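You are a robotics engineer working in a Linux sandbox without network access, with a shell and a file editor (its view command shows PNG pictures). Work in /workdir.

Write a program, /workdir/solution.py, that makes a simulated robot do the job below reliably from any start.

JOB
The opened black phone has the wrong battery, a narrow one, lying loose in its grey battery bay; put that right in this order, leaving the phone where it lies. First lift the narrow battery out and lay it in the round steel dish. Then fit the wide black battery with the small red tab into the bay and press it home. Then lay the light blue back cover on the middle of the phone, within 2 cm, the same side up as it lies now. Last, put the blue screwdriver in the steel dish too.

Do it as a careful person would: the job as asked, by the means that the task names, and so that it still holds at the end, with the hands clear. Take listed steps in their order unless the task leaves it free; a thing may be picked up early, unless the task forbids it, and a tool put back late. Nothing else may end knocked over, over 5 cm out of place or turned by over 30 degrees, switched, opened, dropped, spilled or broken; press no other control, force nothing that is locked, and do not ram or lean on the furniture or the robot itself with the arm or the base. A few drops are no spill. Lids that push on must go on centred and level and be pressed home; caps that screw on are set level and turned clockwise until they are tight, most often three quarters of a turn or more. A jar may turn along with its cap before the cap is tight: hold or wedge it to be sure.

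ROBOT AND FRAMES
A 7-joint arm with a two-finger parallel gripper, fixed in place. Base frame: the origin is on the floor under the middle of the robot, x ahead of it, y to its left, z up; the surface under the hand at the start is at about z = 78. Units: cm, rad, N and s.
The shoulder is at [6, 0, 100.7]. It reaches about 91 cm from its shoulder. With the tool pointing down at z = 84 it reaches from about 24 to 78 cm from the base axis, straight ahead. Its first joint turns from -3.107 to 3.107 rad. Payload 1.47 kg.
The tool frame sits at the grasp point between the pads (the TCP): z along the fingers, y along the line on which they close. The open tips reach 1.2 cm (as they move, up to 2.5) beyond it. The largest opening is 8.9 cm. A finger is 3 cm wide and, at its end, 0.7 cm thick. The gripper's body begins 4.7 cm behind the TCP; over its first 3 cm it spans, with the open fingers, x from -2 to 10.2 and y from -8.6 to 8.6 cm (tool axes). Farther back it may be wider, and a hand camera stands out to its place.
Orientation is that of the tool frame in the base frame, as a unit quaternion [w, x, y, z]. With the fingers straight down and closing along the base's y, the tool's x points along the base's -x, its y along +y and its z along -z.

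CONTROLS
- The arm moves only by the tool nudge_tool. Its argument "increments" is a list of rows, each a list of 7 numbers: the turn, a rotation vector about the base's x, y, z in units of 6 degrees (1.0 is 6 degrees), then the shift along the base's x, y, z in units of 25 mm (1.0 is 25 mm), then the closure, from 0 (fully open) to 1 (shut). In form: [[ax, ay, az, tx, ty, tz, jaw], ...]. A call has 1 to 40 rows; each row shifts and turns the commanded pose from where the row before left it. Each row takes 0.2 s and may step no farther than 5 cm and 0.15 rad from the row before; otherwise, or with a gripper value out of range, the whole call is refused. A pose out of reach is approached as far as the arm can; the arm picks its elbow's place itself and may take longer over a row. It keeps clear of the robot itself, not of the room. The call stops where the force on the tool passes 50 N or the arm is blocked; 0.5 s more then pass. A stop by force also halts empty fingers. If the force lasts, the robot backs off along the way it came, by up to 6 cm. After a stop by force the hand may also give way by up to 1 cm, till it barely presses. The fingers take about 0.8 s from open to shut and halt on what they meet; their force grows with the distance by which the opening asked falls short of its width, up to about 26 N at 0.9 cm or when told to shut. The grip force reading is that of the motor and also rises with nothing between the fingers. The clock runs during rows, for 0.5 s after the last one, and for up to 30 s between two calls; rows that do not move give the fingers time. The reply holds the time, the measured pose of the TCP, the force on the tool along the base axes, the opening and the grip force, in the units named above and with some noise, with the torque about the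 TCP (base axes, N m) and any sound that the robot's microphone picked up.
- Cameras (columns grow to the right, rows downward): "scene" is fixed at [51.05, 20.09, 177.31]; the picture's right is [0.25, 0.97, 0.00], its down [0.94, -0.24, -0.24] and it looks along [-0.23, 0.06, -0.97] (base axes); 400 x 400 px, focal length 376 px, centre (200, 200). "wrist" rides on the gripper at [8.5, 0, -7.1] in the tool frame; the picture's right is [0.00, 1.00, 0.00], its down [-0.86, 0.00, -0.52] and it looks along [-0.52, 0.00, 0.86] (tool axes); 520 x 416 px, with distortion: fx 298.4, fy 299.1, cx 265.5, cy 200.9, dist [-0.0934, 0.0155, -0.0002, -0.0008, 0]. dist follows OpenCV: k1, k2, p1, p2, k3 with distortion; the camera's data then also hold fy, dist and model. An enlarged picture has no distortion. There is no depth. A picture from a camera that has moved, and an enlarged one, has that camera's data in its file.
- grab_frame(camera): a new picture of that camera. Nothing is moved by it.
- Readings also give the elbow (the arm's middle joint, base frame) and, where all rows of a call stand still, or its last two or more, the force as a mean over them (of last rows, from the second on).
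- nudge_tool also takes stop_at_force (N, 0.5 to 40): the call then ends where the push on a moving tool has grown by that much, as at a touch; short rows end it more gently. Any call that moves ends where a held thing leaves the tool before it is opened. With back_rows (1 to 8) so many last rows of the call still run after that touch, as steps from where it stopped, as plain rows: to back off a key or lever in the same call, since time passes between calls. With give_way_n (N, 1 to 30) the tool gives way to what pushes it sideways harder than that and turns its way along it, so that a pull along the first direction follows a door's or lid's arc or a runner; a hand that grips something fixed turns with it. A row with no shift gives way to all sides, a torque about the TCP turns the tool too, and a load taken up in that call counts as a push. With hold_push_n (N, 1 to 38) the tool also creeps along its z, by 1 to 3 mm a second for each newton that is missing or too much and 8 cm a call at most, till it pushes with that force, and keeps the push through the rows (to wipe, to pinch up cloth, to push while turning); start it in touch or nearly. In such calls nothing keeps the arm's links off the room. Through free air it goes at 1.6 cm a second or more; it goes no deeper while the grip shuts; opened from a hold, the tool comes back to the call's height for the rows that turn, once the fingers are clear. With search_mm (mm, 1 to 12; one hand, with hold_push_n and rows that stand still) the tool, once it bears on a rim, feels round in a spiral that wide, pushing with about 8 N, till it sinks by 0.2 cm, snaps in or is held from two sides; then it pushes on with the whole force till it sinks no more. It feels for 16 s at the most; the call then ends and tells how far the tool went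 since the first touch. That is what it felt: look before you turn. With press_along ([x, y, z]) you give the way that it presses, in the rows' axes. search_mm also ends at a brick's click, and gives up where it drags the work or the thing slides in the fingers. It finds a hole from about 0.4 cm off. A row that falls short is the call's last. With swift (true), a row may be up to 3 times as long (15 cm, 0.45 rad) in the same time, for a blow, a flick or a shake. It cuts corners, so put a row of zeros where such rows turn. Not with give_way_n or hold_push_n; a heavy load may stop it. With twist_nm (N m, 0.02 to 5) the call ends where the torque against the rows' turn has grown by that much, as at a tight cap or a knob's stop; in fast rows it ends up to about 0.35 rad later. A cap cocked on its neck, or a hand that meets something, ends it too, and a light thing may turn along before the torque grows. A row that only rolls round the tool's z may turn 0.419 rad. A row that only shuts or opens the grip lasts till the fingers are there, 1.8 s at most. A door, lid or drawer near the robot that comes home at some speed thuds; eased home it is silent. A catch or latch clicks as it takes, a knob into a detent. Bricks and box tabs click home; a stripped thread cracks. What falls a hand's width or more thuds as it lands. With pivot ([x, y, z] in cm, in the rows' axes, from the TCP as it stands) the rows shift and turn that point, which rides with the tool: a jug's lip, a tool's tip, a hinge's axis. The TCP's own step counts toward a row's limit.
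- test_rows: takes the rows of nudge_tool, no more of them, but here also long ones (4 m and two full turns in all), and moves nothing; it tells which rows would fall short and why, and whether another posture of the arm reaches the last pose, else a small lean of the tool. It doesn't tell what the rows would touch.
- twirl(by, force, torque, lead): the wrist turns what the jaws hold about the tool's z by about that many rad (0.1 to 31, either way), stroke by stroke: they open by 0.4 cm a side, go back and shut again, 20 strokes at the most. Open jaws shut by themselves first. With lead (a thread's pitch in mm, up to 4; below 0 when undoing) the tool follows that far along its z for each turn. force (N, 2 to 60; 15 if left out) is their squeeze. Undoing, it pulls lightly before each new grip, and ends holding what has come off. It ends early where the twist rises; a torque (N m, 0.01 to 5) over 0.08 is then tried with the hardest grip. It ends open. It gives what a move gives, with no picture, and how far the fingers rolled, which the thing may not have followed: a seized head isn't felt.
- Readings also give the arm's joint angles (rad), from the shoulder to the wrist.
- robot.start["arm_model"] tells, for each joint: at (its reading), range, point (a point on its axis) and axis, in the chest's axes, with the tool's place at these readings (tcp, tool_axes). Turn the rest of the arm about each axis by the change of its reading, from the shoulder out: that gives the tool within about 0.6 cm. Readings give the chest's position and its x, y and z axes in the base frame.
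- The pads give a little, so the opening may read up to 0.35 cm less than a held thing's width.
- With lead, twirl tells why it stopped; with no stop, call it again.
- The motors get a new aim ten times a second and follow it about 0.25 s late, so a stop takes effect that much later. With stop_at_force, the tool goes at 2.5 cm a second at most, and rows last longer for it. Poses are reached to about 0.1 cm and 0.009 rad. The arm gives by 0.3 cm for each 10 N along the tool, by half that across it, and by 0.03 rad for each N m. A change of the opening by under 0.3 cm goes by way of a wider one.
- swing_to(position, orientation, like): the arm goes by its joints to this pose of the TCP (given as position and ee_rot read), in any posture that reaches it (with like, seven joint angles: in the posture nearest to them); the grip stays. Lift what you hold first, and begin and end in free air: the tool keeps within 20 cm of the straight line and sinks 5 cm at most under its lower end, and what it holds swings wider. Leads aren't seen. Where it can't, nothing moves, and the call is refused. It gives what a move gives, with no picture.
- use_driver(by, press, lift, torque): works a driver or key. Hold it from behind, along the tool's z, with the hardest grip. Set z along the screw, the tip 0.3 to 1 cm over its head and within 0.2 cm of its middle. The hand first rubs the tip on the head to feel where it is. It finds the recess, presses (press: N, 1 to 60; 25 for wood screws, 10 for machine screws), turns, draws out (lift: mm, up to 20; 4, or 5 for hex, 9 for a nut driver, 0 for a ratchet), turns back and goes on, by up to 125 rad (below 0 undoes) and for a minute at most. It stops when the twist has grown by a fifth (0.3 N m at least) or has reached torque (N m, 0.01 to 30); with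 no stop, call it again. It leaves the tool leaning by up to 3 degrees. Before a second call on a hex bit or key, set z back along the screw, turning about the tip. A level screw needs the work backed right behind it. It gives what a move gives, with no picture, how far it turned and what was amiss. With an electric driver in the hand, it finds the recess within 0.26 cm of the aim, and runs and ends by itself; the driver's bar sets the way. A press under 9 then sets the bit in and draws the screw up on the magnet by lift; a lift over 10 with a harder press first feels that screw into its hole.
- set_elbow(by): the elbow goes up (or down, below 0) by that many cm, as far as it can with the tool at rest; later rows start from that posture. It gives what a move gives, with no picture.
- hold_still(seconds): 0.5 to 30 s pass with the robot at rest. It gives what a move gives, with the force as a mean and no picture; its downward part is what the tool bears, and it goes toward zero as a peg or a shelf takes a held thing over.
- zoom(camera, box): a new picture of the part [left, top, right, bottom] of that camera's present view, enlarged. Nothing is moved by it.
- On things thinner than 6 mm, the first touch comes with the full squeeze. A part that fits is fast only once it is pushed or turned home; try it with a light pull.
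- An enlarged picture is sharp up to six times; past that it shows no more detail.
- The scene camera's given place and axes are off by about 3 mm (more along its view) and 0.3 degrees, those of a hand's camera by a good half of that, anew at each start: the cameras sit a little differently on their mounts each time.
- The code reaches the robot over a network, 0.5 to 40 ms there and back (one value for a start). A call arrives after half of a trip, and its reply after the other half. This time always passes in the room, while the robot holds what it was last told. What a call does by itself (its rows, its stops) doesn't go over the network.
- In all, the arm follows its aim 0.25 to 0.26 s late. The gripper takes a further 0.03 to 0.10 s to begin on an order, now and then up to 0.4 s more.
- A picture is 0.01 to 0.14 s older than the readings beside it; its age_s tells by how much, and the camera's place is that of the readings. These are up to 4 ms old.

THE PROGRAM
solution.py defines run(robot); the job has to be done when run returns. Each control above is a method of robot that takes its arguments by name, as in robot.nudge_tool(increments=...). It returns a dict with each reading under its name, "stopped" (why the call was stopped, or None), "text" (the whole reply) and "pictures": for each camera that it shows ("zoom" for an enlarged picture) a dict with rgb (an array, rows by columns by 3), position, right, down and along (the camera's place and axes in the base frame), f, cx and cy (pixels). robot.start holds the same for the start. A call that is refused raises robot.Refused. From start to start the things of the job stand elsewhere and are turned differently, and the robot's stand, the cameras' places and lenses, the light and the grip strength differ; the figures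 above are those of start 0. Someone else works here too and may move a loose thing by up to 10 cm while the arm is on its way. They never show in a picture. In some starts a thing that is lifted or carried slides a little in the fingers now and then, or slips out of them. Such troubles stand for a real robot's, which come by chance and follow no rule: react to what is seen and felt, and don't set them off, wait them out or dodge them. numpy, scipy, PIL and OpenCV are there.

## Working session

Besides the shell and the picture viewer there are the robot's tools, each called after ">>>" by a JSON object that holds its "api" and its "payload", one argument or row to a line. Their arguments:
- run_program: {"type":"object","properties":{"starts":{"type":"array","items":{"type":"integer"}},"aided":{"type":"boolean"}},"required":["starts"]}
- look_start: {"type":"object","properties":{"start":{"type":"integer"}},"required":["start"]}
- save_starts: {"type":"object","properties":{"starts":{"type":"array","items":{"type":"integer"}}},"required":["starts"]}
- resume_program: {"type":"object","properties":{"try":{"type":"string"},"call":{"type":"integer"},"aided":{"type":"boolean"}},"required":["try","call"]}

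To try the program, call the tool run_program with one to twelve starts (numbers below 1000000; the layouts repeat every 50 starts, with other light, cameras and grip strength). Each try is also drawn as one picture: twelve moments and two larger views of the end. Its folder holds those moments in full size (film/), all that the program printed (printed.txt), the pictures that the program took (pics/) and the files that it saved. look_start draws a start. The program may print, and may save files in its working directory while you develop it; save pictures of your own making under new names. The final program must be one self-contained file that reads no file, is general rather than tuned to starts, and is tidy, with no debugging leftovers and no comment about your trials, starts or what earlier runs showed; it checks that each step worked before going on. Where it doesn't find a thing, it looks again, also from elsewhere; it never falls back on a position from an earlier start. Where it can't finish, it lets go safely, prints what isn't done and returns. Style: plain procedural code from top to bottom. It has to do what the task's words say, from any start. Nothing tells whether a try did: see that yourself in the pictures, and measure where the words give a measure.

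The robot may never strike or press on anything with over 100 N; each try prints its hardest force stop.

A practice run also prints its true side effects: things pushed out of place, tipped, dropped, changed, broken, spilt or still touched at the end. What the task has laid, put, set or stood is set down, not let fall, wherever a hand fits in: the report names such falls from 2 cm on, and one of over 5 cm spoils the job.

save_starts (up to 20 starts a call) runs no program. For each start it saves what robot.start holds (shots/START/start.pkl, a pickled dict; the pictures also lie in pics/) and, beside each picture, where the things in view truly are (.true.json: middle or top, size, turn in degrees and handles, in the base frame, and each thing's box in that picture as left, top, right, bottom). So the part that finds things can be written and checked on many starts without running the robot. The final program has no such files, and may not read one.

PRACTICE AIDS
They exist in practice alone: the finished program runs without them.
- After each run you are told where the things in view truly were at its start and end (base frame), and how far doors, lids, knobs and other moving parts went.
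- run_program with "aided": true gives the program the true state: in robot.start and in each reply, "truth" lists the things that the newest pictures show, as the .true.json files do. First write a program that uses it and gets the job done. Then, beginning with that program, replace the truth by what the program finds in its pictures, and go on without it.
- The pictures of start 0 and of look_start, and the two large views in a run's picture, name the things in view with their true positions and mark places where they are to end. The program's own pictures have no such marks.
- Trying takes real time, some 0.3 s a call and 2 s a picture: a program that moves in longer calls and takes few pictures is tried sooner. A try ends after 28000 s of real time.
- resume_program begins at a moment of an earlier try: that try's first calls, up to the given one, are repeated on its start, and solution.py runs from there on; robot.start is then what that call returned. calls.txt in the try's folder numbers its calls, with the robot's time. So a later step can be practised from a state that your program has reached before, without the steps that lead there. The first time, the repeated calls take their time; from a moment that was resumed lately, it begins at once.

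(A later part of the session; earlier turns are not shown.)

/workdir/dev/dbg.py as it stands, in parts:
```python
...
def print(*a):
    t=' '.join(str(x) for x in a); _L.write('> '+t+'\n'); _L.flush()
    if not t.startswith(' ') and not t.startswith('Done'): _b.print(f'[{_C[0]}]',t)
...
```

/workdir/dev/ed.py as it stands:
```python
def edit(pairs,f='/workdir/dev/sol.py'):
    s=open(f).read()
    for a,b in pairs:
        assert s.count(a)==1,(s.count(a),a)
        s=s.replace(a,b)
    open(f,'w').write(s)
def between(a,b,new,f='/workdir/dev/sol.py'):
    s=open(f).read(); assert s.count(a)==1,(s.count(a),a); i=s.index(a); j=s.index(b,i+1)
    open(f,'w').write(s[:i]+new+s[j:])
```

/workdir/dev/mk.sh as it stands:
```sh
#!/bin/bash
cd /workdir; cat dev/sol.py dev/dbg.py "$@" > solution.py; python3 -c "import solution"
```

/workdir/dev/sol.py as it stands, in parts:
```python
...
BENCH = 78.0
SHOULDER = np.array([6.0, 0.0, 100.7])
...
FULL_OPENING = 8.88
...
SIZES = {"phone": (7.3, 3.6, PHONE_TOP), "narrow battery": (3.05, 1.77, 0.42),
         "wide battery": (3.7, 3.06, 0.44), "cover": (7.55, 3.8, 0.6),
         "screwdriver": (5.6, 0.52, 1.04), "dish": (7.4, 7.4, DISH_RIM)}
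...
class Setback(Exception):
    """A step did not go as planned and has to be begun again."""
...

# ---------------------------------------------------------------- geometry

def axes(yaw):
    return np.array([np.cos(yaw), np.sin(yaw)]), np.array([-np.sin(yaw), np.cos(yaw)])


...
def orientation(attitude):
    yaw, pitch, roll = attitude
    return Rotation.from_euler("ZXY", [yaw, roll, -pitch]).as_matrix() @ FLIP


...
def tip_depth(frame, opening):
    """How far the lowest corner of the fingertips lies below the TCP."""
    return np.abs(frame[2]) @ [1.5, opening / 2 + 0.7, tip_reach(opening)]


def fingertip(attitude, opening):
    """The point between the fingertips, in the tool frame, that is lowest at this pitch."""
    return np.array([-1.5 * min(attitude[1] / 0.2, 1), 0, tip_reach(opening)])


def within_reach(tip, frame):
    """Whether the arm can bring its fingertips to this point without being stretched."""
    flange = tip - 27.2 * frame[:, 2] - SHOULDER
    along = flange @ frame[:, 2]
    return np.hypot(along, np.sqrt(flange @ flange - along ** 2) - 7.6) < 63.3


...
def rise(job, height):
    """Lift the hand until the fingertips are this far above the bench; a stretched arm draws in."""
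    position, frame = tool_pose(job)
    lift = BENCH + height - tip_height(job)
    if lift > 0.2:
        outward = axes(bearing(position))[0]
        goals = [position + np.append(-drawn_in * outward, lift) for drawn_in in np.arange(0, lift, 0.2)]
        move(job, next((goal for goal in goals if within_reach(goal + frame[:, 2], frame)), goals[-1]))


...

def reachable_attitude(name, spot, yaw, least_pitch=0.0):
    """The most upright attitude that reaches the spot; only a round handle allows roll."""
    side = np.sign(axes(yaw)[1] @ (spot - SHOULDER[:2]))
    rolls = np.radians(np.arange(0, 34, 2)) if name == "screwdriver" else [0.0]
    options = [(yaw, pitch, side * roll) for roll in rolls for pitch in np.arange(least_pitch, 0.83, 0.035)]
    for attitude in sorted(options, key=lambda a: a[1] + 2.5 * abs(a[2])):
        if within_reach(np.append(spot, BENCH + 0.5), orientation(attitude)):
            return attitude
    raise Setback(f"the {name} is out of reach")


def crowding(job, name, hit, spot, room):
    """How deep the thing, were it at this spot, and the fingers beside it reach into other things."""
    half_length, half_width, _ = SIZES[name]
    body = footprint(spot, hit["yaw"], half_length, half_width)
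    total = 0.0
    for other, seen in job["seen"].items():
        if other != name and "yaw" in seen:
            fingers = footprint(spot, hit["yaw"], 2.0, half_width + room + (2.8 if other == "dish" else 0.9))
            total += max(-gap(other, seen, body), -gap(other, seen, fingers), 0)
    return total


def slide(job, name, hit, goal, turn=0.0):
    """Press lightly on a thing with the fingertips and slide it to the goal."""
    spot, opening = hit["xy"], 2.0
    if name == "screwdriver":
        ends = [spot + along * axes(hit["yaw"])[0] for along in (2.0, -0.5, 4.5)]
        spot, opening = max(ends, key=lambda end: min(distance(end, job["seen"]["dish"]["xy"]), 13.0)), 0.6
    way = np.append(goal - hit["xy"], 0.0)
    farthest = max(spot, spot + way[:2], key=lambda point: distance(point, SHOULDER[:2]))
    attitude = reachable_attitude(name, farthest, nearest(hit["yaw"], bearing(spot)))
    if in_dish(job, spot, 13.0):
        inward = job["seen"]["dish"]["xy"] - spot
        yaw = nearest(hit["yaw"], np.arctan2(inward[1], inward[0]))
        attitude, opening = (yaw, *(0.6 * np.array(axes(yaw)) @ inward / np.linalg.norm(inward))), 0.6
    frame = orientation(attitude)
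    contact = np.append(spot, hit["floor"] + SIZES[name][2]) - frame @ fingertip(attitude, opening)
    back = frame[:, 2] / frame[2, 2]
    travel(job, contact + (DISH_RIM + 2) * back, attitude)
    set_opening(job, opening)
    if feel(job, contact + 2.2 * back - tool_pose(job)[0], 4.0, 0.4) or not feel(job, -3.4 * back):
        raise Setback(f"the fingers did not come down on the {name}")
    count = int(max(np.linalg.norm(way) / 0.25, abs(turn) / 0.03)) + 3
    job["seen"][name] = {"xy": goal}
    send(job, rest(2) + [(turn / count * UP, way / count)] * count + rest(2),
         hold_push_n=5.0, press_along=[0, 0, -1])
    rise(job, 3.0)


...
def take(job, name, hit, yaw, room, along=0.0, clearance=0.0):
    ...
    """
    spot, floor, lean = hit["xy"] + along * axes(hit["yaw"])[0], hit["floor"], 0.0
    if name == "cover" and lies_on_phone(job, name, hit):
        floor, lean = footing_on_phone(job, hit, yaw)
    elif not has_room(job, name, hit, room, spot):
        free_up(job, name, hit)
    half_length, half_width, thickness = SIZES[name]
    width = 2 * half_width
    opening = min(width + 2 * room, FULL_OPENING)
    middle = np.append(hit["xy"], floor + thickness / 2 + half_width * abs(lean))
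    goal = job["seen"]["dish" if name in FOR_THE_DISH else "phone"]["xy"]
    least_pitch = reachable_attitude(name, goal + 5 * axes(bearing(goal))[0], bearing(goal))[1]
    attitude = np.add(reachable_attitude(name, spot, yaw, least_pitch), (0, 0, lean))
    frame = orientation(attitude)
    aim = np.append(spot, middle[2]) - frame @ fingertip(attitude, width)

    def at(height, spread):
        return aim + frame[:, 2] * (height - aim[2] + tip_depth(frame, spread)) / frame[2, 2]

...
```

>>> {"api": "run_program", "payload": {
  "starts": [1101,1151,16,37,35],
  "aided": true
}}

```text
start 1101: the program ran to its end; ended at 322 s after 128 calls; force stops 0; side effects: none; picture: runs/033_start1101/film.png
truly, at the start (base frame, cm): thin old battery middle [63.0, 10.0, 78.5], turned -90.0 degrees; steel parts dish middle [61.0, -17.8, 80.1], turned -167.0 degrees; opened phone middle [63.0, 10.0, 78.4], turned -90.0 degrees; phone back cover middle [62.5, 42.4, 78.3], turned -90.0 degrees; blue screwdriver middle [83.6, -22.8, 78.5], turned -86.0 degrees; phone battery middle [57.0, -3.0, 78.2], turned -90.0 degrees
truly, at the end (base frame, cm): thin old battery middle [62.0, -15.6, 78.6], turned -108.0 degrees; steel parts dish middle [61.0, -17.8, 80.1], turned -167.0 degrees; phone back cover middle [63.0, 10.0, 79.1], turned -90.0 degrees; blue screwdriver middle [60.4, -19.1, 78.9], turned -106.0 degrees; charging cable middle [78.6, 5.6, 78.2]; label backing strip middle [93.5, 5.3, 78.0]; rubber band middle [92.0, -4.6, 80.4], turned -62.0 degrees; rubber band middle [92.6, -3.4, 80.2], turned -90.0 degrees; usb plug middle [74.6, 41.5, 110.0], turned 108.0 degrees; earbud middle [76.7, 40.4, 112.1], turned 130.0 degrees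; yellow parts tray middle [92.4, -7.3, 79.0], turned -94.0 degrees; speaker frame middle [95.2, -5.1, 80.5], turned -62.0 degrees; short old battery middle [93.3, -8.3, 79.5], turned -88.0 degrees; flex cable middle [97.6, 0.0, 79.1], turned -93.0 degrees; plastic pry tool middle [97.9, -0.2, 78.8], turned -70.0 degrees; usb plug middle [82.7, 43.4, 106.6], turned 129.0 degrees
truly, parts that move: phone power button slides from 0 (shut) to 1 (open) mm: -0 at the start, -0 to -0 on the way, -0 at the end
[92] ends [4.05, 1.55] [83.5, -22.8, 78.5] [85.95, -22.56, 80.93]
[94] Setback: the screwdriver left the fingers
[111] ends [3.7, 1.6] [76.9, -18.9, 78.6] [80.22, -18.89, 80.88]
[114] ends [3.6, 1.65] [74.6, -18.7, 83.5] [77.82, -19.6, 85.76]
[128] calls 128 cpu 118

start 1151: the program ran to its end; ended at 341 s after 140 calls; force stops 0; side effects: none; picture: runs/033_start1151/film.png
truly, at the start (base frame, cm): thin old battery middle [63.0, 10.0, 78.5], turned -90.0 degrees; steel parts dish middle [61.0, -17.8, 80.1], turned -167.0 degrees; opened phone middle [63.0, 10.0, 78.4], turned -90.0 degrees; phone back cover middle [62.5, 42.4, 78.3], turned -90.0 degrees; blue screwdriver middle [83.6, -22.8, 78.5], turned -86.0 degrees; phone battery middle [57.0, -3.0, 78.2], turned -90.0 degrees
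truly, at the end (base frame, cm): thin old battery middle [61.5, -15.7, 78.6], turned -108.0 degrees; steel parts dish middle [61.0, -17.8, 80.1], turned -167.0 degrees; phone back cover middle [63.1, 9.9, 79.1], turned -90.0 degrees; blue screwdriver middle [60.6, -19.3, 78.9], turned -108.0 degrees; charging cable middle [78.6, 5.6, 78.2]; label backing strip middle [93.5, 5.3, 78.0]; rubber band middle [92.0, -4.6, 80.4], turned -62.0 degrees; rubber band middle [92.6, -3.4, 80.2], turned -90.0 degrees; earbud middle [76.7, 40.4, 112.1], turned 130.0 degrees; yellow parts tray middle [92.4, -7.3, 79.0], turned -94.0 degrees; short old battery middle [93.3, -8.3, 79.5], turned -88.0 degrees; speaker frame middle [95.2, -5.1, 80.5], turned -62.0 degrees; flex cable middle [97.6, 0.0, 79.1], turned -93.0 degrees; plastic pry tool middle [97.9, -0.2, 78.8], turned -70.0 degrees; old toothbrush middle [99.7, -0.5, 79.1], turned -83.0 degrees; tape scrap middle [84.9, 40.9, 78.8], turned -108.0 degrees
truly, parts that move: phone power button slides from 0 (shut) to 1 (open) mm: -0 at the start, -0 to -0 on the way, -0 at the end; charger switch turns from -9 (shut) to 9 (open) degrees: -9 at the start, -9 to -9 on the way, -9 at the end
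[98] ends [4.35, 1.4] [83.7, -22.8, 78.5] [85.99, -22.62, 80.92]
[101] ends [4.9, 1.4] [74.8, -21.0, 82.9] [76.93, -21.68, 85.82]
[102] Setback: the screwdriver has tilted in the fingers
[122] ends [4.35, 1.4] [83.8, -22.8, 78.5] [85.96, -22.61, 80.92]
[125] ends [4.3, 1.4] [74.5, -21.0, 83.2] [76.59, -21.64, 85.72]
[140] calls 140 cpu 114

start 16: the program ran to its end; ended at 666 s after 236 calls; force stops 0; side effects: none; picture: runs/033_start16/film.png
truly, at the start (base frame, cm): thin old battery middle [37.4, 51.6, 78.5], turned -45.0 degrees; steel parts dish middle [62.5, 22.8, 80.1], turned 180.0 degrees; opened phone middle [37.5, 51.6, 78.4], turned -45.0 degrees; phone back cover middle [4.4, 69.2, 78.3], turned -45.0 degrees; blue screwdriver middle [58.0, 64.9, 78.5], turned -143.0 degrees; phone battery middle [42.4, 38.2, 78.2], turned -45.0 degrees; board cover middle [41.1, 55.2, 78.6], turned -45.0 degrees; usb plug middle [23.3, 82.2, 110.0], turned 153.0 degrees
truly, at the end (base frame, cm): thin old battery middle [61.6, 24.8, 78.6], turned -68.0 degrees; steel parts dish middle [62.5, 22.8, 80.1], turned 180.0 degrees; phone back cover middle [37.5, 51.6, 79.1], turned -45.0 degrees; blue screwdriver middle [63.1, 21.3, 78.9], turned -67.0 degrees; charging cable middle [51.6, 59.6, 78.2]; label backing strip middle [62.3, 69.9, 78.0]; usb plug middle [23.3, 82.2, 110.0], turned 153.0 degrees; earbud middle [25.7, 82.8, 112.1], turned 175.0 degrees; yellow parts tray middle [70.5, 60.2, 79.0], turned -48.0 degrees; short old battery middle [71.8, 60.2, 79.5], turned -43.0 degrees; speaker frame middle [70.9, 63.8, 80.5], turned -17.0 degrees; plastic pry tool middle [69.3, 69.1, 78.8], turned -25.0 degrees; usb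 plug middle [27.8, 89.2, 106.6], turned 174.0 degrees; old toothbrush middle [70.8, 70.2, 79.1], turned -38.0 degrees; spares case middle [75.7, 58.8, 80.5], turned -62.0 degrees; tape scrap middle [31.1, 89.0, 78.8], turned -63.0 degrees
truly, parts that move: charger switch turns from -9 (shut) to 9 (open) degrees: -9 at the start, -9 to -9 on the way, -9 at the end; phone power button slides from 0 (shut) to 1 (open) mm: -0 at the start, -0 to -0 on the way, -0 at the end
[44] Setback: the wide battery left the fingers
[52] slide wide battery [38.63, 47.21] -> [43.23, 43.35] 0.0
[58] Setback: there was no room for the fingers round the wide battery
[99] Setback: the cover left the fingers
[135] ends [0.8, 4.3] [57.9, 64.9, 78.5] [58.02, 62.74, 80.94]
[136] Setback: the screwdriver left the fingers
[155] ends [0.75, 4.4] [58.0, 64.8, 78.5] [58.07, 62.76, 80.86]
[156] Setback: the screwdriver left the fingers
[172] Setback: the fingers missed the screwdriver
[188] Setback: the fingers missed the screwdriver
[203] Setback: the fingers missed the screwdriver
[219] ends [0.95, 4.4] [60.0, 65.9, 78.5] [59.55, 63.8, 81.04]
[222] ends [1.0, 4.4] [62.0, 32.0, 83.3] [60.59, 31.46, 86.26]
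[236] calls 236 cpu 214

start 37: the program ran to its end; ended at 425 s after 164 calls; force stops 0; side effects: none; picture: runs/033_start37/film.png
truly, at the start (base frame, cm): thin old battery middle [33.9, 55.1, 78.5], turned -45.0 degrees; steel parts dish middle [61.6, 22.7, 80.1], turned 176.0 degrees; opened phone middle [33.9, 55.2, 78.4], turned -45.0 degrees; phone back cover middle [4.9, 80.7, 78.3], turned -45.0 degrees; blue screwdriver middle [39.4, 64.8, 78.5], turned -137.0 degrees
truly, at the end (base frame, cm): thin old battery middle [60.9, 24.7, 78.6], turned -68.0 degrees; steel parts dish middle [61.6, 22.7, 80.1], turned 176.0 degrees; phone back cover middle [33.8, 54.8, 79.1], turned -45.0 degrees; blue screwdriver middle [62.1, 21.3, 78.9], turned 113.0 degrees; charging cable middle [48.0, 63.1, 78.2]; label backing strip middle [58.8, 73.4, 78.0]; yellow parts tray middle [67.0, 63.7, 79.0], turned -48.0 degrees; short old battery middle [68.3, 63.7, 79.5], turned -43.0 degrees; speaker frame middle [67.4, 67.3, 80.5], turned -17.0 degrees; plastic pry tool middle [65.8, 72.6, 78.8], turned -25.0 degrees; old toothbrush middle [67.3, 73.8, 79.1], turned -38.0 degrees; spares case middle [72.1, 62.3, 80.5], turned -62.0 degrees; tape scrap middle [27.5, 92.5, 78.8], turned -63.0 degrees; shield can middle [30.7, 93.0, 78.4], turned -71.0 degrees; big old battery middle [70.9, 67.8, 80.1], turned -48.0 degrees; fine tweezers middle [26.2, 92.9, 78.2], turned 102.0 degrees
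truly, parts that move: charger switch turns from -9 (shut) to 9 (open) degrees: -9 at the start, -9 to -9 on the way, -9 at the end; phone power button slides from 0 (shut) to 1 (open) mm: -0 at the start, -0 to -0 on the way, -0 at the end
[21] Setback: the narrow battery left the fingers
[29] slide narrow battery [41.85, 46.11] -> [44.85, 46.11] 0.0
[35] Setback: there was no room for the fingers round the narrow battery
[49] Setback: the narrow battery left the fingers
[95] slide wide battery [33.38, 54.61] -> [33.21, 54.34] 0.0
[147] ends [0.7, 4.3] [39.2, 64.8, 78.5] [39.45, 64.41, 80.67]
[150] ends [0.55, 4.4] [57.5, 30.6, 83.3] [57.18, 30.5, 85.47]
[164] calls 164 cpu 127

start 35: the program ran to its end; ended at 291 s after 110 calls; force stops 0; side effects: none; picture: runs/033_start35/film.png
truly, at the start (base frame, cm): thin old battery middle [41.0, 48.1, 78.5], turned -45.0 degrees; steel parts dish middle [68.1, 16.8, 80.1], turned 103.0 degrees; opened phone middle [41.0, 48.1, 78.4], turned -45.0 degrees; phone back cover middle [15.3, 73.8, 78.3], turned -45.0 degrees; blue screwdriver middle [76.6, 36.4, 78.5], turned 75.0 degrees; phone battery middle [45.9, 34.7, 78.2], turned -45.0 degrees; board cover middle [44.6, 51.7, 78.6], turned -45.0 degrees; charging cable middle [55.1, 56.1, 78.2]; usb plug middle [26.9, 78.6, 110.0], turned 153.0 degrees; earbud middle [29.2, 79.3, 112.1], turned 175.0 degrees
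truly, at the end (base frame, cm): thin old battery middle [67.3, 18.9, 78.6], turned -75.0 degrees; steel parts dish middle [68.1, 16.8, 80.1], turned 103.0 degrees; phone back cover middle [40.9, 48.1, 79.1], turned -45.0 degrees; blue screwdriver middle [68.4, 15.4, 78.9], turned 105.0 degrees; charging cable middle [55.1, 56.1, 78.2]; label backing strip middle [65.9, 66.4, 78.0]; usb plug middle [26.9, 78.6, 110.0], turned 153.0 degrees; earbud middle [29.2, 79.3, 112.1], turned 175.0 degrees; yellow parts tray middle [74.1, 56.7, 79.0], turned -48.0 degrees; speaker frame middle [74.4, 60.2, 80.5], turned -17.0 degrees; short old battery middle [75.3, 56.6, 79.5], turned -43.0 degrees; plastic pry tool middle [72.8, 65.6, 78.8], turned -25.0 degrees; neckband pod middle [25.8, 84.5, 105.9], turned -174.0 degrees; old toothbrush middle [74.3, 66.7, 79.1], turned -38.0 degrees; tape scrap middle [34.6, 85.5, 78.8], turned -63.0 degrees; earbud middle [29.9, 79.8, 120.3], turned 172.0 degrees
truly, parts that move: phone power button slides from 0 (shut) to 1 (open) mm: -0 at the start, -0 to -0 on the way, -0 at the end
[93] ends [0.95, 4.4] [76.5, 36.4, 78.5] [75.1, 36.8, 80.93]
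[96] ends [0.85, 4.5] [72.3, 27.1, 83.3] [71.01, 26.74, 85.8]
[110] calls 110 cpu 109
```

```bash
cd /workdir && cp dev/sol.py solution.py && grep -n "" runs/033_start16/log.txt | sed -n '/135 grab/,/222 grab/p' | cut -d: -f2- | cut -c1-190 | grep -v "identify dish" | head -150
```

```text
135 grab_frame wrist
> ends [0.8, 4.3] [57.9, 64.9, 78.5] [58.02, 62.74, 80.94]
136 nudge n5 d[0.0, 0.0, 5.16] jaw1.00 -> [58.1, 62.83, 83.76] w0.0 g16.1 f[0.1, -0.5, 2.5] q[0.8, 1.1, 0.2, 0.9, -0.3, 0.7, -1.2] stopped in row 3: the held thing left the tool; the command
>   [136] stop stopped in row 3: the held thing left the tool; the commanded pose is  [] [58.1, 62.83, 83.76] 0.0 [0.1, -0.5, 2.5]
> Setback: the screwdriver left the fingers
137 nudge n3 d[0.0, 0.0, 0.0] jaw0.91 -> [57.98, 62.68, 83.19] w0.78 g0.1 f[0.4, 0.4, -0.4] q[0.8, 1.1, 0.2, 0.9, -0.3, 0.7, -1.2] 
138 nudge n3 d[0.0, 0.0, 0.63] jaw0.91 -> [57.96, 62.64, 83.88] w0.78 g0.0 f[0.0, 0.3, 0.1] q[0.8, 1.1, 0.2, 0.9, -0.3, 0.7, -1.2] 
139 nudge n4 d[0.0, 0.0, 3.94] jaw0.00 -> [57.97, 62.71, 87.87] w8.88 g0.0 f[0.0, -0.8, -0.1] q[0.8, 1.1, 0.2, 0.8, -0.3, 0.8, -1.2] 
140 nudge n34 d[1.21, -41.26, 5.46] jaw0.00 -> [59.18, 21.41, 93.19] w8.88 g0.2 f[0.4, -0.5, -0.4] q[0.5, 0.1, -0.1, 2.3, 0.0, 0.2, -0.0] 
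141 zoom wrist
142 nudge n3 d[-0.85, 1.95, 0.14] jaw0.00 -> [58.34, 23.32, 93.4] w8.88 g0.2 f[0.2, -0.3, 0.2] q[0.5, 0.1, -0.1, 2.2, 0.0, 0.2, -0.0] 
143 zoom wrist
>   [143] identify narrow battery 0.84 1 [61.62, 24.83] ([0.02, 0.03], 0.5) 78.4
144 nudge n15 d[-2.54, 36.73, -4.37] jaw0.00 -> [55.81, 60.09, 89.05] w8.88 g0.1 f[0.3, -0.1, 0.5] q[0.8, 0.8, 0.1, 1.3, -0.1, 0.5, 0.1] 
145 zoom wrist
>   [145] identify screwdriver 0.95 0 [58.05, 64.86] ([0.05, -0.14], -0.5) 78.0
146 nudge n3 d[-0.12, 1.83, -0.02] jaw0.00 -> [55.66, 61.93, 89.0] w8.88 g0.0 f[0.0, 0.6, 0.3] q[0.8, 0.9, 0.1, 1.1, -0.1, 0.6, 0.1] 
147 zoom wrist
>   [147] identify screwdriver 0.95 0 [58.05, 64.86] ([0.05, -0.14], -0.5) 78.0
>     handle [2.0, 0.0, 0.0]
148 nudge n28 d[0.33, -1.3, -2.57] jaw0.00 -> [55.99, 60.64, 86.43] w8.88 g0.1 f[-0.5, 0.3, 0.3] q[0.7, 0.9, 0.3, 1.1, -0.4, 0.6, -1.1] 
149 nudge n3 d[0.0, 0.0, 0.0] jaw0.77 -> [55.99, 60.64, 86.42] w2.03 g0.1 f[0.2, 0.2, -0.5] q[0.7, 0.9, 0.3, 1.1, -0.4, 0.6, -1.1] 
150 nudge n8 d[1.15, 1.18, -3.05] jaw0.77 -> [57.14, 61.82, 83.44] w2.03 g0.1 f[0.2, 0.6, -0.4] q[0.7, 1.1, 0.3, 1.0, -0.4, 0.6, -1.2] 
151 nudge n2 d[-0.0, -0.0, -0.04] jaw0.77 -> [57.13, 61.8, 83.4] w2.03 g0.1 f[-0.2, 1.1, 0.4] q[0.7, 1.1, 0.3, 1.0, -0.4, 0.6, -1.2] 
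152 grab_frame wrist
>   [152] glimpse screwdriver 0.92
153 nudge n36 d[0.94, 0.98, -2.52] jaw0.77 -> [58.16, 62.91, 81.04] w2.03 g0.0 f[1.3, -1.5, 1.0] q[0.8, 1.2, 0.3, 0.8, -0.4, 0.7, -1.2] stopped in row 36: the force on the tool changed by as
>   [153] stop stopped in row 36: the force on the tool changed by as much as was ask [] [58.16, 62.91, 81.04] 2.03 [1.3, -1.5, 1.0]
154 nudge n5 d[-0.06, -0.1, -0.24] jaw1.00 -> [58.07, 62.76, 80.86] w0.87 g19.7 f[-0.6, 2.5, 1.9] q[0.8, 1.2, 0.3, 0.8, -0.4, 0.7, -1.2] 
>   [154] took screwdriver tip 0.03 0.87 19.7 [1.49, 0.0, 2.77] [127.5, 4.01, -28.0]
155 grab_frame wrist
> ends [0.75, 4.4] [58.0, 64.8, 78.5] [58.07, 62.76, 80.86]
156 nudge n5 d[0.0, 0.0, 5.17] jaw1.00 -> [58.16, 62.8, 85.89] w0.0 g15.8 f[-1.1, -0.2, -0.2] q[0.8, 1.1, 0.3, 0.8, -0.4, 0.7, -1.2] 
> Setback: the screwdriver left the fingers
157 nudge n3 d[0.0, 0.0, 0.0] jaw0.91 -> [58.16, 62.8, 85.88] w0.82 g0.0 f[0.7, 0.4, 0.1] q[0.8, 1.1, 0.3, 0.8, -0.4, 0.7, -1.2] 
158 nudge n3 d[0.0, 0.0, 1.94] jaw0.00 -> [58.1, 62.82, 87.84] w8.86 g0.0 f[0.3, -0.6, -1.0] q[0.8, 1.1, 0.3, 0.8, -0.4, 0.8, -1.2] 
159 nudge n34 d[1.08, -41.37, 5.49] jaw0.00 -> [59.13, 21.41, 93.35] w8.86 g0.1 f[0.0, 0.6, 0.2] q[0.4, 0.1, 0.0, 2.2, 0.0, 0.2, -0.0] 
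160 zoom wrist
161 nudge n3 d[-0.8, 1.95, -0.02] jaw0.00 -> [58.36, 23.33, 93.35] w8.86 g0.1 f[-0.4, 0.8, 0.1] q[0.4, 0.1, 0.0, 2.2, 0.0, 0.2, 0.0] 
162 zoom wrist
>   [162] identify narrow battery 0.83 1 [61.62, 24.83] ([0.02, 0.03], -0.5) 78.4
163 nudge n15 d[-2.51, 36.69, -4.32] jaw0.00 -> [55.85, 60.09, 89.04] w8.86 g0.0 f[0.8, 0.0, 0.6] q[0.8, 0.8, 0.1, 1.3, -0.2, 0.5, 0.1] 
164 zoom wrist
>   [164] identify screwdriver 0.96 0 [58.62, 64.96] ([0.12, -0.14], 0.0) 78.0
165 nudge n3 d[0.12, 1.6, -0.01] jaw0.00 -> [55.98, 61.6, 89.0] w8.86 g0.0 f[-0.3, 0.0, 0.4] q[0.8, 0.9, 0.1, 1.2, -0.2, 0.6, 0.1] 
166 zoom wrist
>   [166] identify screwdriver 0.95 0 [58.6, 64.99] ([0.1, -0.11], 0.0) 78.0
>     handle [2.0, 0.0, 0.0]
167 nudge n27 d[-0.29, -0.66, -2.6] jaw0.00 -> [55.66, 60.96, 86.46] w8.86 g0.1 f[0.2, 0.2, 0.3] q[0.8, 0.9, 0.2, 1.1, -0.5, 0.6, -0.9] 
168 nudge n3 d[0.0, 0.0, 0.0] jaw0.77 -> [55.65, 60.96, 86.46] w2.03 g0.0 f[0.2, -0.2, 0.1] q[0.8, 0.9, 0.2, 1.1, -0.5, 0.6, -0.9] 
169 nudge n8 d[1.51, 0.97, -3.12] jaw0.77 -> [57.23, 61.96, 83.32] w2.03 g0.1 f[0.9, 0.5, 0.3] q[0.8, 1.1, 0.2, 1.0, -0.5, 0.6, -0.9] 
170 grab_frame wrist
>   [170] glimpse screwdriver 0.9
171 nudge n36 d[1.12, 0.78, -2.47] jaw0.77 -> [58.21, 62.63, 81.02] w2.03 g0.1 f[-1.0, -0.2, 1.2] q[0.8, 1.2, 0.2, 0.8, -0.5, 0.7, -0.9] stopped in row 36: the force on the tool changed by a
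>   [171] stop stopped in row 36: the force on the tool changed by as much as was ask [] [58.21, 62.63, 81.02] 2.03 [-1.0, -0.2, 1.2]
172 nudge n5 d[0.19, 0.14, -0.26] jaw1.00 -> [58.38, 62.75, 80.89] w0.0 g16.7 f[0.5, -1.9, 3.2] q[0.8, 1.2, 0.2, 0.8, -0.5, 0.7, -0.9] 
> Setback: the fingers missed the screwdriver
173 nudge n3 d[0.0, 0.0, 0.0] jaw0.91 -> [58.35, 62.73, 80.71] w0.82 g0.0 f[-0.5, -0.6, 0.7] q[0.8, 1.2, 0.2, 0.8, -0.5, 0.7, -0.9] 
174 nudge n4 d[0.0, 0.0, 3.05] jaw0.91 -> [58.33, 62.76, 83.7] w0.82 g0.2 f[-0.3, 0.5, -0.2] q[0.8, 1.2, 0.2, 0.8, -0.5, 0.7, -0.9] 
175 nudge n4 d[0.0, 0.0, 4.06] jaw0.00 -> [58.39, 62.76, 87.83] w8.86 g0.0 f[-0.8, -0.7, -0.3] q[0.8, 1.1, 0.2, 0.8, -0.5, 0.8, -1.0] 
176 nudge n33 d[0.79, -41.31, 5.5] jaw0.00 -> [59.14, 21.49, 93.39] w8.86 g0.1 f[0.5, -0.2, 0.3] q[0.3, 0.1, 0.1, 2.2, -0.0, 0.2, 0.0] 
177 zoom wrist
178 nudge n3 d[-0.81, 1.87, -0.06] jaw0.00 -> [58.36, 23.25, 93.31] w8.86 g0.0 f[1.4, 0.0, 0.2] q[0.4, 0.1, 0.1, 2.3, -0.0, 0.2, 0.0] 
179 zoom wrist
>   [179] identify narrow battery 0.83 1 [61.62, 24.83] ([0.02, 0.03], 0.5) 78.4
180 nudge n15 d[-2.41, 38.46, -4.28] jaw0.00 -> [55.95, 61.82, 89.01] w8.86 g0.0 f[-0.4, 0.1, -0.4] q[0.8, 0.9, 0.2, 1.1, -0.2, 0.6, 0.1] 
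181 zoom wrist
>   [181] identify screwdriver 0.94 0 [59.21, 65.39] ([0.01, -0.11], 90.0) 78.0
>     handle [2.0, 0.0, 0.0]
182 nudge n28 d[0.18, -0.79, -2.6] jaw0.00 -> [56.06, 61.03, 86.37] w8.86 g0.0 f[0.2, 0.5, 0.8] q[0.8, 0.9, 0.2, 1.2, -0.6, 0.6, -0.9] 
183 nudge n3 d[0.0, 0.0, 0.0] jaw0.77 -> [56.06, 61.03, 86.37] w2.0 g0.0 f[0.0, -0.2, -0.5] q[0.8, 0.9, 0.2, 1.2, -0.6, 0.6, -0.9] 
184 nudge n9 d[1.62, 1.12, -3.02] jaw0.77 -> [57.73, 62.04, 83.31] w2.0 g0.1 f[0.1, -0.2, 0.5] q[0.8, 1.1, 0.2, 1.0, -0.6, 0.6, -0.9] 
185 nudge n2 d[-0.03, 0.07, 0.02] jaw0.77 -> [57.78, 62.14, 83.33] w2.0 g0.1 f[0.0, 0.8, 0.6] q[0.8, 1.1, 0.2, 1.0, -0.6, 0.6, -0.9] 
186 grab_frame wrist
>   [186] glimpse screwdriver 0.89
187 nudge n37 d[1.17, 0.92, -2.47] jaw0.77 -> [58.73, 62.87, 81.02] w1.96 g0.1 f[-0.6, 0.1, 0.0] q[0.8, 1.2, 0.2, 0.9, -0.6, 0.6, -0.9] stopped in row 37: the force on the tool changed by as
>   [187] stop stopped in row 37: the force on the tool changed by as much as was ask [] [58.73, 62.87, 81.02] 1.96 [-0.6, 0.1, 0.0]
188 nudge n5 d[0.27, 0.23, -0.26] jaw1.00 -> [58.97, 62.99, 80.74] w0.01 g15.8 f[-0.4, 0.8, 1.8] q[0.8, 1.2, 0.2, 0.8, -0.6, 0.6, -0.9] 
> Setback: the fingers missed the screwdriver
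189 nudge n3 d[0.0, 0.0, 0.0] jaw0.91 -> [58.97, 62.99, 80.73] w0.79 g0.0 f[-0.8, 0.3, -0.8] q[0.8, 1.2, 0.2, 0.8, -0.6, 0.6, -0.9] 
190 nudge n4 d[0.0, 0.0, 3.02] jaw0.91 -> [59.04, 63.04, 83.68] w0.79 g0.1 f[1.1, -0.2, 0.7] q[0.8, 1.2, 0.3, 0.8, -0.6, 0.7, -1.0] 
191 nudge n4 d[0.0, 0.0, 4.07] jaw0.00 -> [59.0, 63.06, 87.79] w8.88 g0.1 f[1.0, -0.5, -0.8] q[0.8, 1.1, 0.3, 0.8, -0.5, 0.7, -1.0] 
192 nudge n34 d[0.18, -41.61, 5.54] jaw0.00 -> [59.25, 21.45, 93.33] w8.88 g0.1 f[0.1, -0.4, 0.5] q[0.3, 0.1, 0.1, 2.2, -0.0, 0.3, 0.0] 
193 zoom wrist
194 nudge n3 d[-0.92, 1.91, -0.0] jaw0.00 -> [58.28, 23.3, 93.33] w8.88 g0.0 f[-0.2, -0.4, 0.3] q[0.3, 0.1, 0.1, 2.3, -0.0, 0.2, 0.0] 
195 zoom wrist
>   [195] identify narrow battery 0.83 1 [61.62, 24.83] ([0.02, 0.03], -0.5) 78.4
196 nudge n15 d[-2.17, 38.28, -4.3] jaw0.00 -> [56.11, 61.62, 89.11] w8.88 g0.1 f[0.8, -0.1, -0.1] q[0.8, 0.9, 0.2, 1.1, -0.3, 0.6, 0.1] 
197 zoom wrist
>   [197] identify screwdriver 0.94 1 [59.83, 65.8] ([0.03, -0.1], 178.5) 78.0
>     handle [2.25, 0.0, 0.0]
198 nudge n27 d[0.97, -0.75, -2.56] jaw0.00 -> [57.06, 60.88, 86.45] w8.88 g0.1 f[0.9, 0.5, 0.4] q[0.6, 1.0, 0.4, 1.2, -0.5, 0.5, -1.0] 
199 nudge n3 d[0.0, 0.0, 0.0] jaw0.77 -> [57.06, 60.89, 86.46] w2.05 g0.1 f[-0.8, -0.7, 0.5] q[0.6, 1.0, 0.4, 1.2, -0.5, 0.5, -1.0] 
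200 nudge n8 d[1.26, 1.57, -2.97] jaw0.77 -> [58.36, 62.48, 83.5] w2.05 g0.1 f[0.2, 0.7, 0.0] q[0.6, 1.1, 0.4, 1.0, -0.5, 0.5, -1.1] 
201 grab_frame wrist
>   [201] glimpse screwdriver 0.92
202 nudge n38 d[0.97, 1.27, -2.5] jaw0.77 -> [59.48, 63.51, 81.16] w2.05 g0.1 f[0.7, -0.5, 1.3] q[0.7, 1.2, 0.4, 0.8, -0.5, 0.6, -1.1] stopped in row 38: the force on the tool changed by as 
>   [202] stop stopped in row 38: the force on the tool changed by as much as was ask [] [59.48, 63.51, 81.16] 2.05 [0.7, -0.5, 1.3]
203 nudge n5 d[-0.1, 0.3, -0.28] jaw1.00 -> [59.41, 63.82, 81.18] w0.04 g13.8 f[0.0, -1.0, 3.6] q[0.7, 1.2, 0.4, 0.8, -0.5, 0.6, -1.1] 
> Setback: the fingers missed the screwdriver
204 nudge n3 d[0.0, 0.0, 0.0] jaw0.91 -> [59.29, 63.83, 80.98] w0.8 g1.0 f[-0.5, 0.0, 3.1] q[0.7, 1.2, 0.4, 0.8, -0.5, 0.5, -1.1] 
205 nudge n3 d[0.0, 0.0, 2.91] jaw0.91 -> [59.27, 63.8, 83.76] w0.8 g0.0 f[-0.8, -0.8, 0.9] q[0.7, 1.2, 0.4, 0.8, -0.5, 0.6, -1.1] 
206 nudge n4 d[0.0, 0.0, 4.13] jaw0.00 -> [59.29, 63.84, 87.88] w8.85 g0.1 f[-0.4, 0.4, -0.6] q[0.7, 1.1, 0.4, 0.8, -0.5, 0.7, -1.1] 
207 nudge n32 d[-0.11, -42.39, 5.45] jaw0.00 -> [59.29, 21.43, 93.3] w8.85 g0.1 f[-0.1, -0.2, 0.6] q[0.2, 0.1, 0.1, 2.2, -0.0, 0.2, 0.0] 
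208 zoom wrist
209 nudge n3 d[-0.96, 1.93, 0.03] jaw0.00 -> [58.2, 23.36, 93.4] w8.85 g0.1 f[-0.1, -0.8, 0.9] q[0.3, 0.1, 0.2, 2.3, -0.1, 0.2, 0.0] 
210 zoom wrist
>   [210] identify narrow battery 0.84 1 [61.62, 24.83] ([0.02, 0.03], -0.5) 78.4
211 nudge n15 d[-1.93, 38.09, -4.37] jaw0.00 -> [56.35, 61.53, 89.0] w8.85 g0.0 f[-0.4, 0.0, 0.1] q[0.7, 0.9, 0.2, 1.1, -0.3, 0.6, 0.2] 
212 zoom wrist
>   [212] identify screwdriver 0.94 1 [59.93, 65.92] ([0.03, -0.08], 179.5) 78.0
>     handle [2.5, 0.0, 0.0]
213 nudge n27 d[1.13, -0.93, -2.42] jaw0.00 -> [57.5, 60.58, 86.52] w8.85 g0.1 f[-0.8, 0.1, 0.1] q[0.5, 1.0, 0.5, 1.2, -0.6, 0.5, -1.1] 
214 nudge n3 d[0.0, 0.0, 0.0] jaw0.77 -> [57.46, 60.62, 86.55] w1.96 g0.1 f[0.0, -0.6, -0.3] q[0.5, 1.0, 0.5, 1.2, -0.6, 0.5, -1.1] 
215 nudge n9 d[1.16, 1.7, -3.03] jaw0.77 -> [58.6, 62.26, 83.56] w1.96 g0.1 f[-0.4, -0.1, 0.9] q[0.6, 1.1, 0.5, 1.0, -0.6, 0.5, -1.1] 
216 grab_frame wrist
>   [216] glimpse screwdriver 0.92
217 nudge n39 d[0.94, 1.45, -2.53] jaw0.77 -> [59.43, 63.74, 81.18] w1.96 g0.1 f[0.0, 1.2, 0.9] q[0.6, 1.3, 0.5, 0.8, -0.5, 0.6, -1.2] 
218 nudge n5 d[0.12, -0.01, -0.18] jaw1.00 -> [59.55, 63.8, 81.04] w0.66 g19.1 f[-0.6, 0.8, 2.2] q[0.7, 1.3, 0.5, 0.8, -0.5, 0.6, -1.2] 
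>   [218] took screwdriver tip 0.16 0.66 19.1 [0.88, -0.0, 3.19] [124.5, 12.03, -32.0]
219 grab_frame wrist
> ends [0.95, 4.4] [60.0, 65.9, 78.5] [59.55, 63.8, 81.04]
220 nudge n5 d[0.0, 0.0, 5.27] jaw1.00 -> [59.49, 63.79, 86.23] w0.66 g19.1 f[1.5, -0.2, -0.4] q[0.6, 1.2, 0.5, 0.8, -0.5, 0.6, -1.2] 
221 nudge n29 d[1.06, -32.27, 0.08] jaw1.00 -> [60.59, 31.46, 86.26] w0.66 g19.3 f[-0.3, 0.1, -0.7] q[0.4, 0.5, 0.1, 1.7, -0.1, 0.7, 0.2] 
222 grab_frame wrist
```

```bash
cd /workdir && ls runs/033_start16/pics | grep png | tail -42 | tr '\n' ' '; cat dev/mont.py; cat dev/x_d.py
```

```text
113_zoom.png 115_zoom.png 120_wrist.png 128_zoom.png 130_zoom.png 136_wrist.png 142_wrist.png 149_zoom.png 151_zoom.png 154_zoom.png 156_zoom.png 161_wrist.png 164_wrist.png 171_zoom.png 173_zoom.png 175_zoom.png 177_zoom.png 183_wrist.png 186_wrist.png 192_zoom.png 194_zoom.png 196_zoom.png 198_zoom.png 203_wrist.png 211_zoom.png 213_zoom.png 215_zoom.png 221_wrist.png 228_zoom.png 230_zoom.png 233_zoom.png 237_wrist.png 245_zoom.png 247_zoom.png 249_zoom.png 253_wrist.png 257_wrist.png 260_wrist.png 262_wrist.png 269_zoom.png 271_zoom.png 274_zoom.png import sys,cv2,numpy as np
out=sys.argv[1]; n=int(sys.argv[2]); fs=sys.argv[3:]
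ims=[cv2.imread(f) for f in fs]
H=max(i.shape[0] for i in ims);W=max(i.shape[1] for i in ims)
ims=[cv2.copyMakeBorder(i,0,H-i.shape[0],0,W-i.shape[1],0) for i in ims]
for i,f in zip(ims,fs): cv2.putText(i,'/'.join(f.split('/')[1::2])[-34:],(4,14),0,0.45,(0,255,255),1)
while len(ims)%n: ims.append(ims[0]*0)
cv2.imwrite(out,np.vstack([np.hstack(ims[i:i+n]) for i in range(0,len(ims),n)]))
def remove_narrow_battery(job):
    d=find(job,'dish'); find(job,'phone'); job['seen']['narrow battery']={'xy':d['xy']}
def fit_wide_battery(job): pass
def lay_cover(job): pass
```

View /workdir/runs/033_start16/film.png

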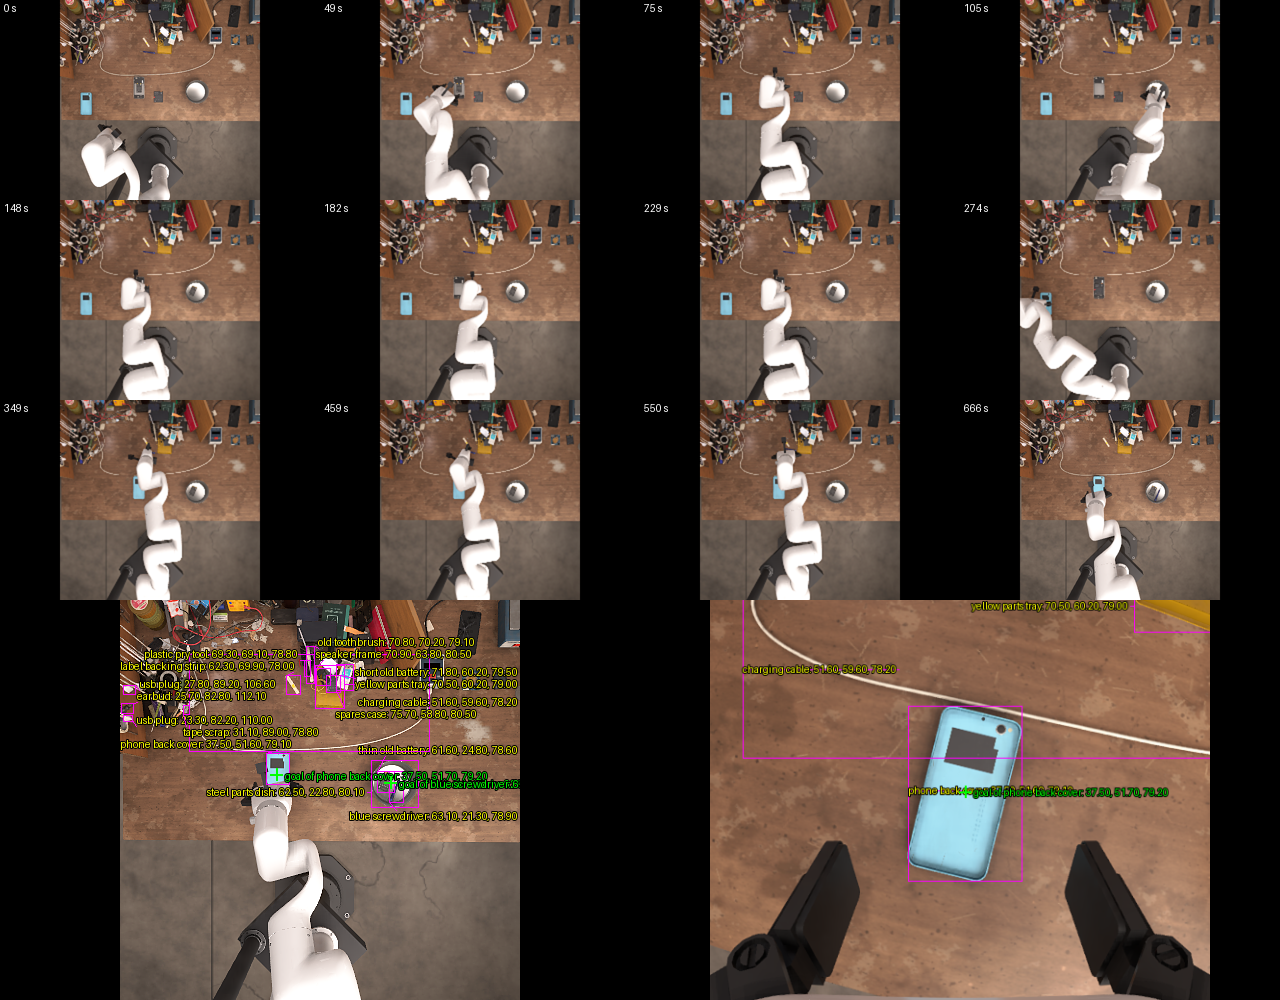

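```bash
cd /workdir && cat > /tmp/r.py <<'EOF'
import sys,numpy as np
sys.path.insert(0,'/workdir/dev')
from sol import *
def m(p,f):
    fl=p-24.7*f[:,2]-SHOULDER; a=fl@f[:,2]
    return np.hypot(a,np.sqrt(fl@fl-a*a)-7.6)
print('check',m(np.array([58.16,62.91,81.04]),orientation(np.radians([127.5,4,-28]))))
def best(name,r,phi,lim,maxroll=34):
    spot=SHOULDER[:2]+[r,0]; yaw=np.radians(phi); w=2*SIZES[name][1]
    rolls=np.radians(np.arange(0,maxroll,2)) if name=='screwdriver' else [0.]
    opts=[(yaw,p,-ro) for ro in rolls for p in np.arange(0,0.83,0.035)]
    for a in sorted(opts,key=lambda a:a[1]+2.5*abs(a[2])):
        f=orientation(a); aim=np.append(spot,BENCH+0.5)-f@fingertip(a,w+1)
        if m(aim,f)<lim:
            aim=np.append(spot,BENCH+SIZES[name][2]/2)-f@fingertip(a,w); o=min(w+1.2,8.88)
            end=aim+f[:,2]*(BENCH-0.25-aim[2]+tip_depth(f,o))/f[2,2]
            return np.degrees(a[1:]).round().astype(int).tolist(), round(m(end,f),1)
for r in (74,78,81,82.7,84,86,88):
    print(r,[best('screwdriver',r,phi,64.3) for phi in (0,30,45,60,76,90)])
for r in (70,72,75,78,80.7,83):
    print('cover',r,[best('cover',r,phi,64.3) for phi in (0,20,46)])
EOF
python3 /tmp/r.py
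```

```text
check 63.38127807278467
74 [([8, 0], np.float64(63.9)), ([8, 0], np.float64(64.2)), ([10, 0], np.float64(64.2)), ([4, -4], np.float64(64.3)), ([0, -6], np.float64(63.8)), ([0, -6], np.float64(63.8))]
78 [([18, 0], np.float64(64.0)), ([20, 0], np.float64(64.2)), ([24, 0], np.float64(64.3)), ([26, -4], np.float64(64.4)), ([0, -14], np.float64(64.3)), ([0, -14], np.float64(64.2))]
81 [([26, 0], np.float64(63.9)), ([28, 0], np.float64(64.6)), ([36, 0], np.float64(64.6)), ([22, -14], np.float64(64.4)), ([0, -22], np.float64(64.1)), ([0, -22], np.float64(63.8))]
82.7 [([30, 0], np.float64(64.3)), ([34, 0], np.float64(64.6)), ([46, 0], np.float64(64.6)), ([20, -20], np.float64(64.3)), ([0, -26], np.float64(64.3)), ([0, -26], np.float64(63.9))]
84 [([34, 0], np.float64(64.3)), ([40, 0], np.float64(64.5)), ([44, -6], np.float64(64.6)), ([26, -22], np.float64(64.2)), ([0, -30], np.float64(64.1)), ([0, -30], np.float64(63.8))]
86 [([40, 0], np.float64(64.7)), ([46, -2], np.float64(65.0)), ([46, -14], np.float64(64.5)), ([24, -30], np.float64(64.1)), None, None]
88 [None, ([46, -18], np.float64(64.5)), ([46, -26], np.float64(64.1)), None, None, None]
cover 70 [([0, 0], np.float64(62.5)), ([0, 0], np.float64(62.5)), ([0, 0], np.float64(62.5))]
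cover 72 [([2, 0], np.float64(63.8)), ([2, 0], np.float64(63.9)), ([2, 0], np.float64(64.0))]
cover 75 [([12, 0], np.float64(63.7)), ([12, 0], np.float64(64.0)), ([14, 0], np.float64(64.3))]
cover 78 [([18, 0], np.float64(64.3)), ([20, 0], np.float64(64.0)), ([26, 0], np.float64(64.2))]
cover 80.7 [([26, 0], np.float64(64.1)), ([28, 0], np.float64(64.0)), ([38, 0], np.float64(64.5))]
cover 83 [([32, 0], np.float64(64.5)), ([34, 0], np.float64(64.6)), None]
```

```bash
cd /workdir && cp dev/sol.py dev/sol_v6.py && python3 - <<'EOF'
import sys; sys.path.insert(0,'dev')
from ed import *
between('def within_reach(','# ------','''def within_reach(position, frame):
    """Whether the arm can bring its TCP to this pose without being stretched."""
    flange = position - 24.7 * frame[:, 2] - SHOULDER
    along = flange @ frame[:, 2]
    return np.hypot(along, np.sqrt(flange @ flange - along ** 2) - 7.6) < 64.1


''')
between('def reachable_attitude(','def crowding(','''def reachable_attitude(name, spot, yaw, least_pitch=0.0):
    """The most upright attitude that reaches the spot.

    Only a round handle allows some roll, and a grip askew that turns it as the fingers close.
    """
    side = np.sign(axes(yaw)[1] @ (spot - SHOULDER[:2]))
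    leeway = name == "screwdriver"
    options = [(pitch, roll, skew) for pitch in np.arange(least_pitch, 0.83, 0.035)
               for roll in np.linspace(0, 0.32, 10)[:10 if leeway else 1]
               for skew in np.linspace(0, 0.9, 10)[:10 if leeway else 1]]
    for pitch, roll, skew in sorted(options, key=lambda option: np.dot(option, (1, 2.5, 3))):
        attitude = (yaw + side * skew, pitch, side * roll)
        frame = orientation(attitude)
        if within_reach(np.append(spot, BENCH + 0.5) - frame @ fingertip(attitude, 2 * SIZES[name][1] + 1), frame):
            return attitude
    raise Setback(f"the {name} is out of reach")


''')
edit([("within_reach(goal + frame[:, 2], frame)","within_reach(goal, frame)"),
("""    opening = min(width + 2 * room, FULL_OPENING)
    middle = np.append(hit["xy"], floor + thickness / 2 + half_width * abs(lean))
""",""),
("""    frame = orientation(attitude)
    aim = np.append(spot, middle[2])""","""    frame, skew = orientation(attitude), attitude[0] - yaw
    opening = min(width + 2 * room + 3.5 * abs(skew), FULL_OPENING)
    middle = np.append(spot - along * axes(hit["yaw"] + skew)[0], floor + thickness / 2 + half_width * abs(lean))
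    aim = np.append(spot, middle[2])""")])
EOF
cat > /tmp/s.py <<'EOF'
import sys,numpy as np
sys.path.insert(0,'/workdir/dev')
from sol import *
def b(n,r,phi):
    try: a=reachable_attitude(n,SHOULDER[:2]+[r,0],np.radians(phi)); return np.degrees([a[0]-np.radians(phi),a[1],a[2]]).round().astype(int).tolist()
    except Setback: return None
for r in (74,78,80,81,82.7,84,86,88):
    print(r,[b('screwdriver',r,phi) for phi in (0,30,45,60,76,-90)])
for r in (70,72,75,78,80.7,83):
    print('cover',r,[b('cover',r,phi) for phi in (0,20,46)])
EOF
python3 /tmp/s.py; dev/mk.sh dev/x_d.py
```

```text
74 [[0, 8, 0], [0, 10, 0], [0, 12, 0], [0, 10, -2], [0, 0, -6], [0, 0, 6]]
78 [[0, 18, 0], [0, 20, 0], [0, 26, 0], [0, 38, 0], [0, 2, -14], [0, 0, 14]]
80 [[0, 24, 0], [0, 26, 0], [0, 34, 0], [0, 26, -10], [0, 6, -18], [6, 8, 18]]
81 [[0, 26, 0], [0, 30, 0], [0, 38, 0], [0, 28, -12], [-6, 16, -18], [17, 18, 18]]
82.7 [[0, 30, 0], [0, 36, 0], [0, 46, 0], [0, 26, -18], [-11, 30, -18], [29, 26, 18]]
84 [[0, 34, 0], [0, 40, 0], [0, 46, -6], [0, 42, -18], [-17, 38, -18], [34, 38, 16]]
86 [[0, 40, 0], [0, 46, -4], [0, 44, -16], [-11, 44, -18], [-29, 42, -18], [40, 46, 18]]
88 [None, [-6, 46, -18], [-23, 46, -18], [-34, 46, -18], [-52, 46, -18], None]
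cover 70 [[0, 0, 0], [0, 0, 0], [0, 0, 0]]
cover 72 [[0, 2, 0], [0, 2, 0], [0, 2, 0]]
cover 75 [[0, 12, 0], [0, 12, 0], [0, 16, 0]]
cover 78 [[0, 20, 0], [0, 20, 0], [0, 26, 0]]
cover 80.7 [[0, 26, 0], [0, 28, 0], [0, 40, 0]]
cover 83 [[0, 32, 0], [0, 36, 0], None]
```

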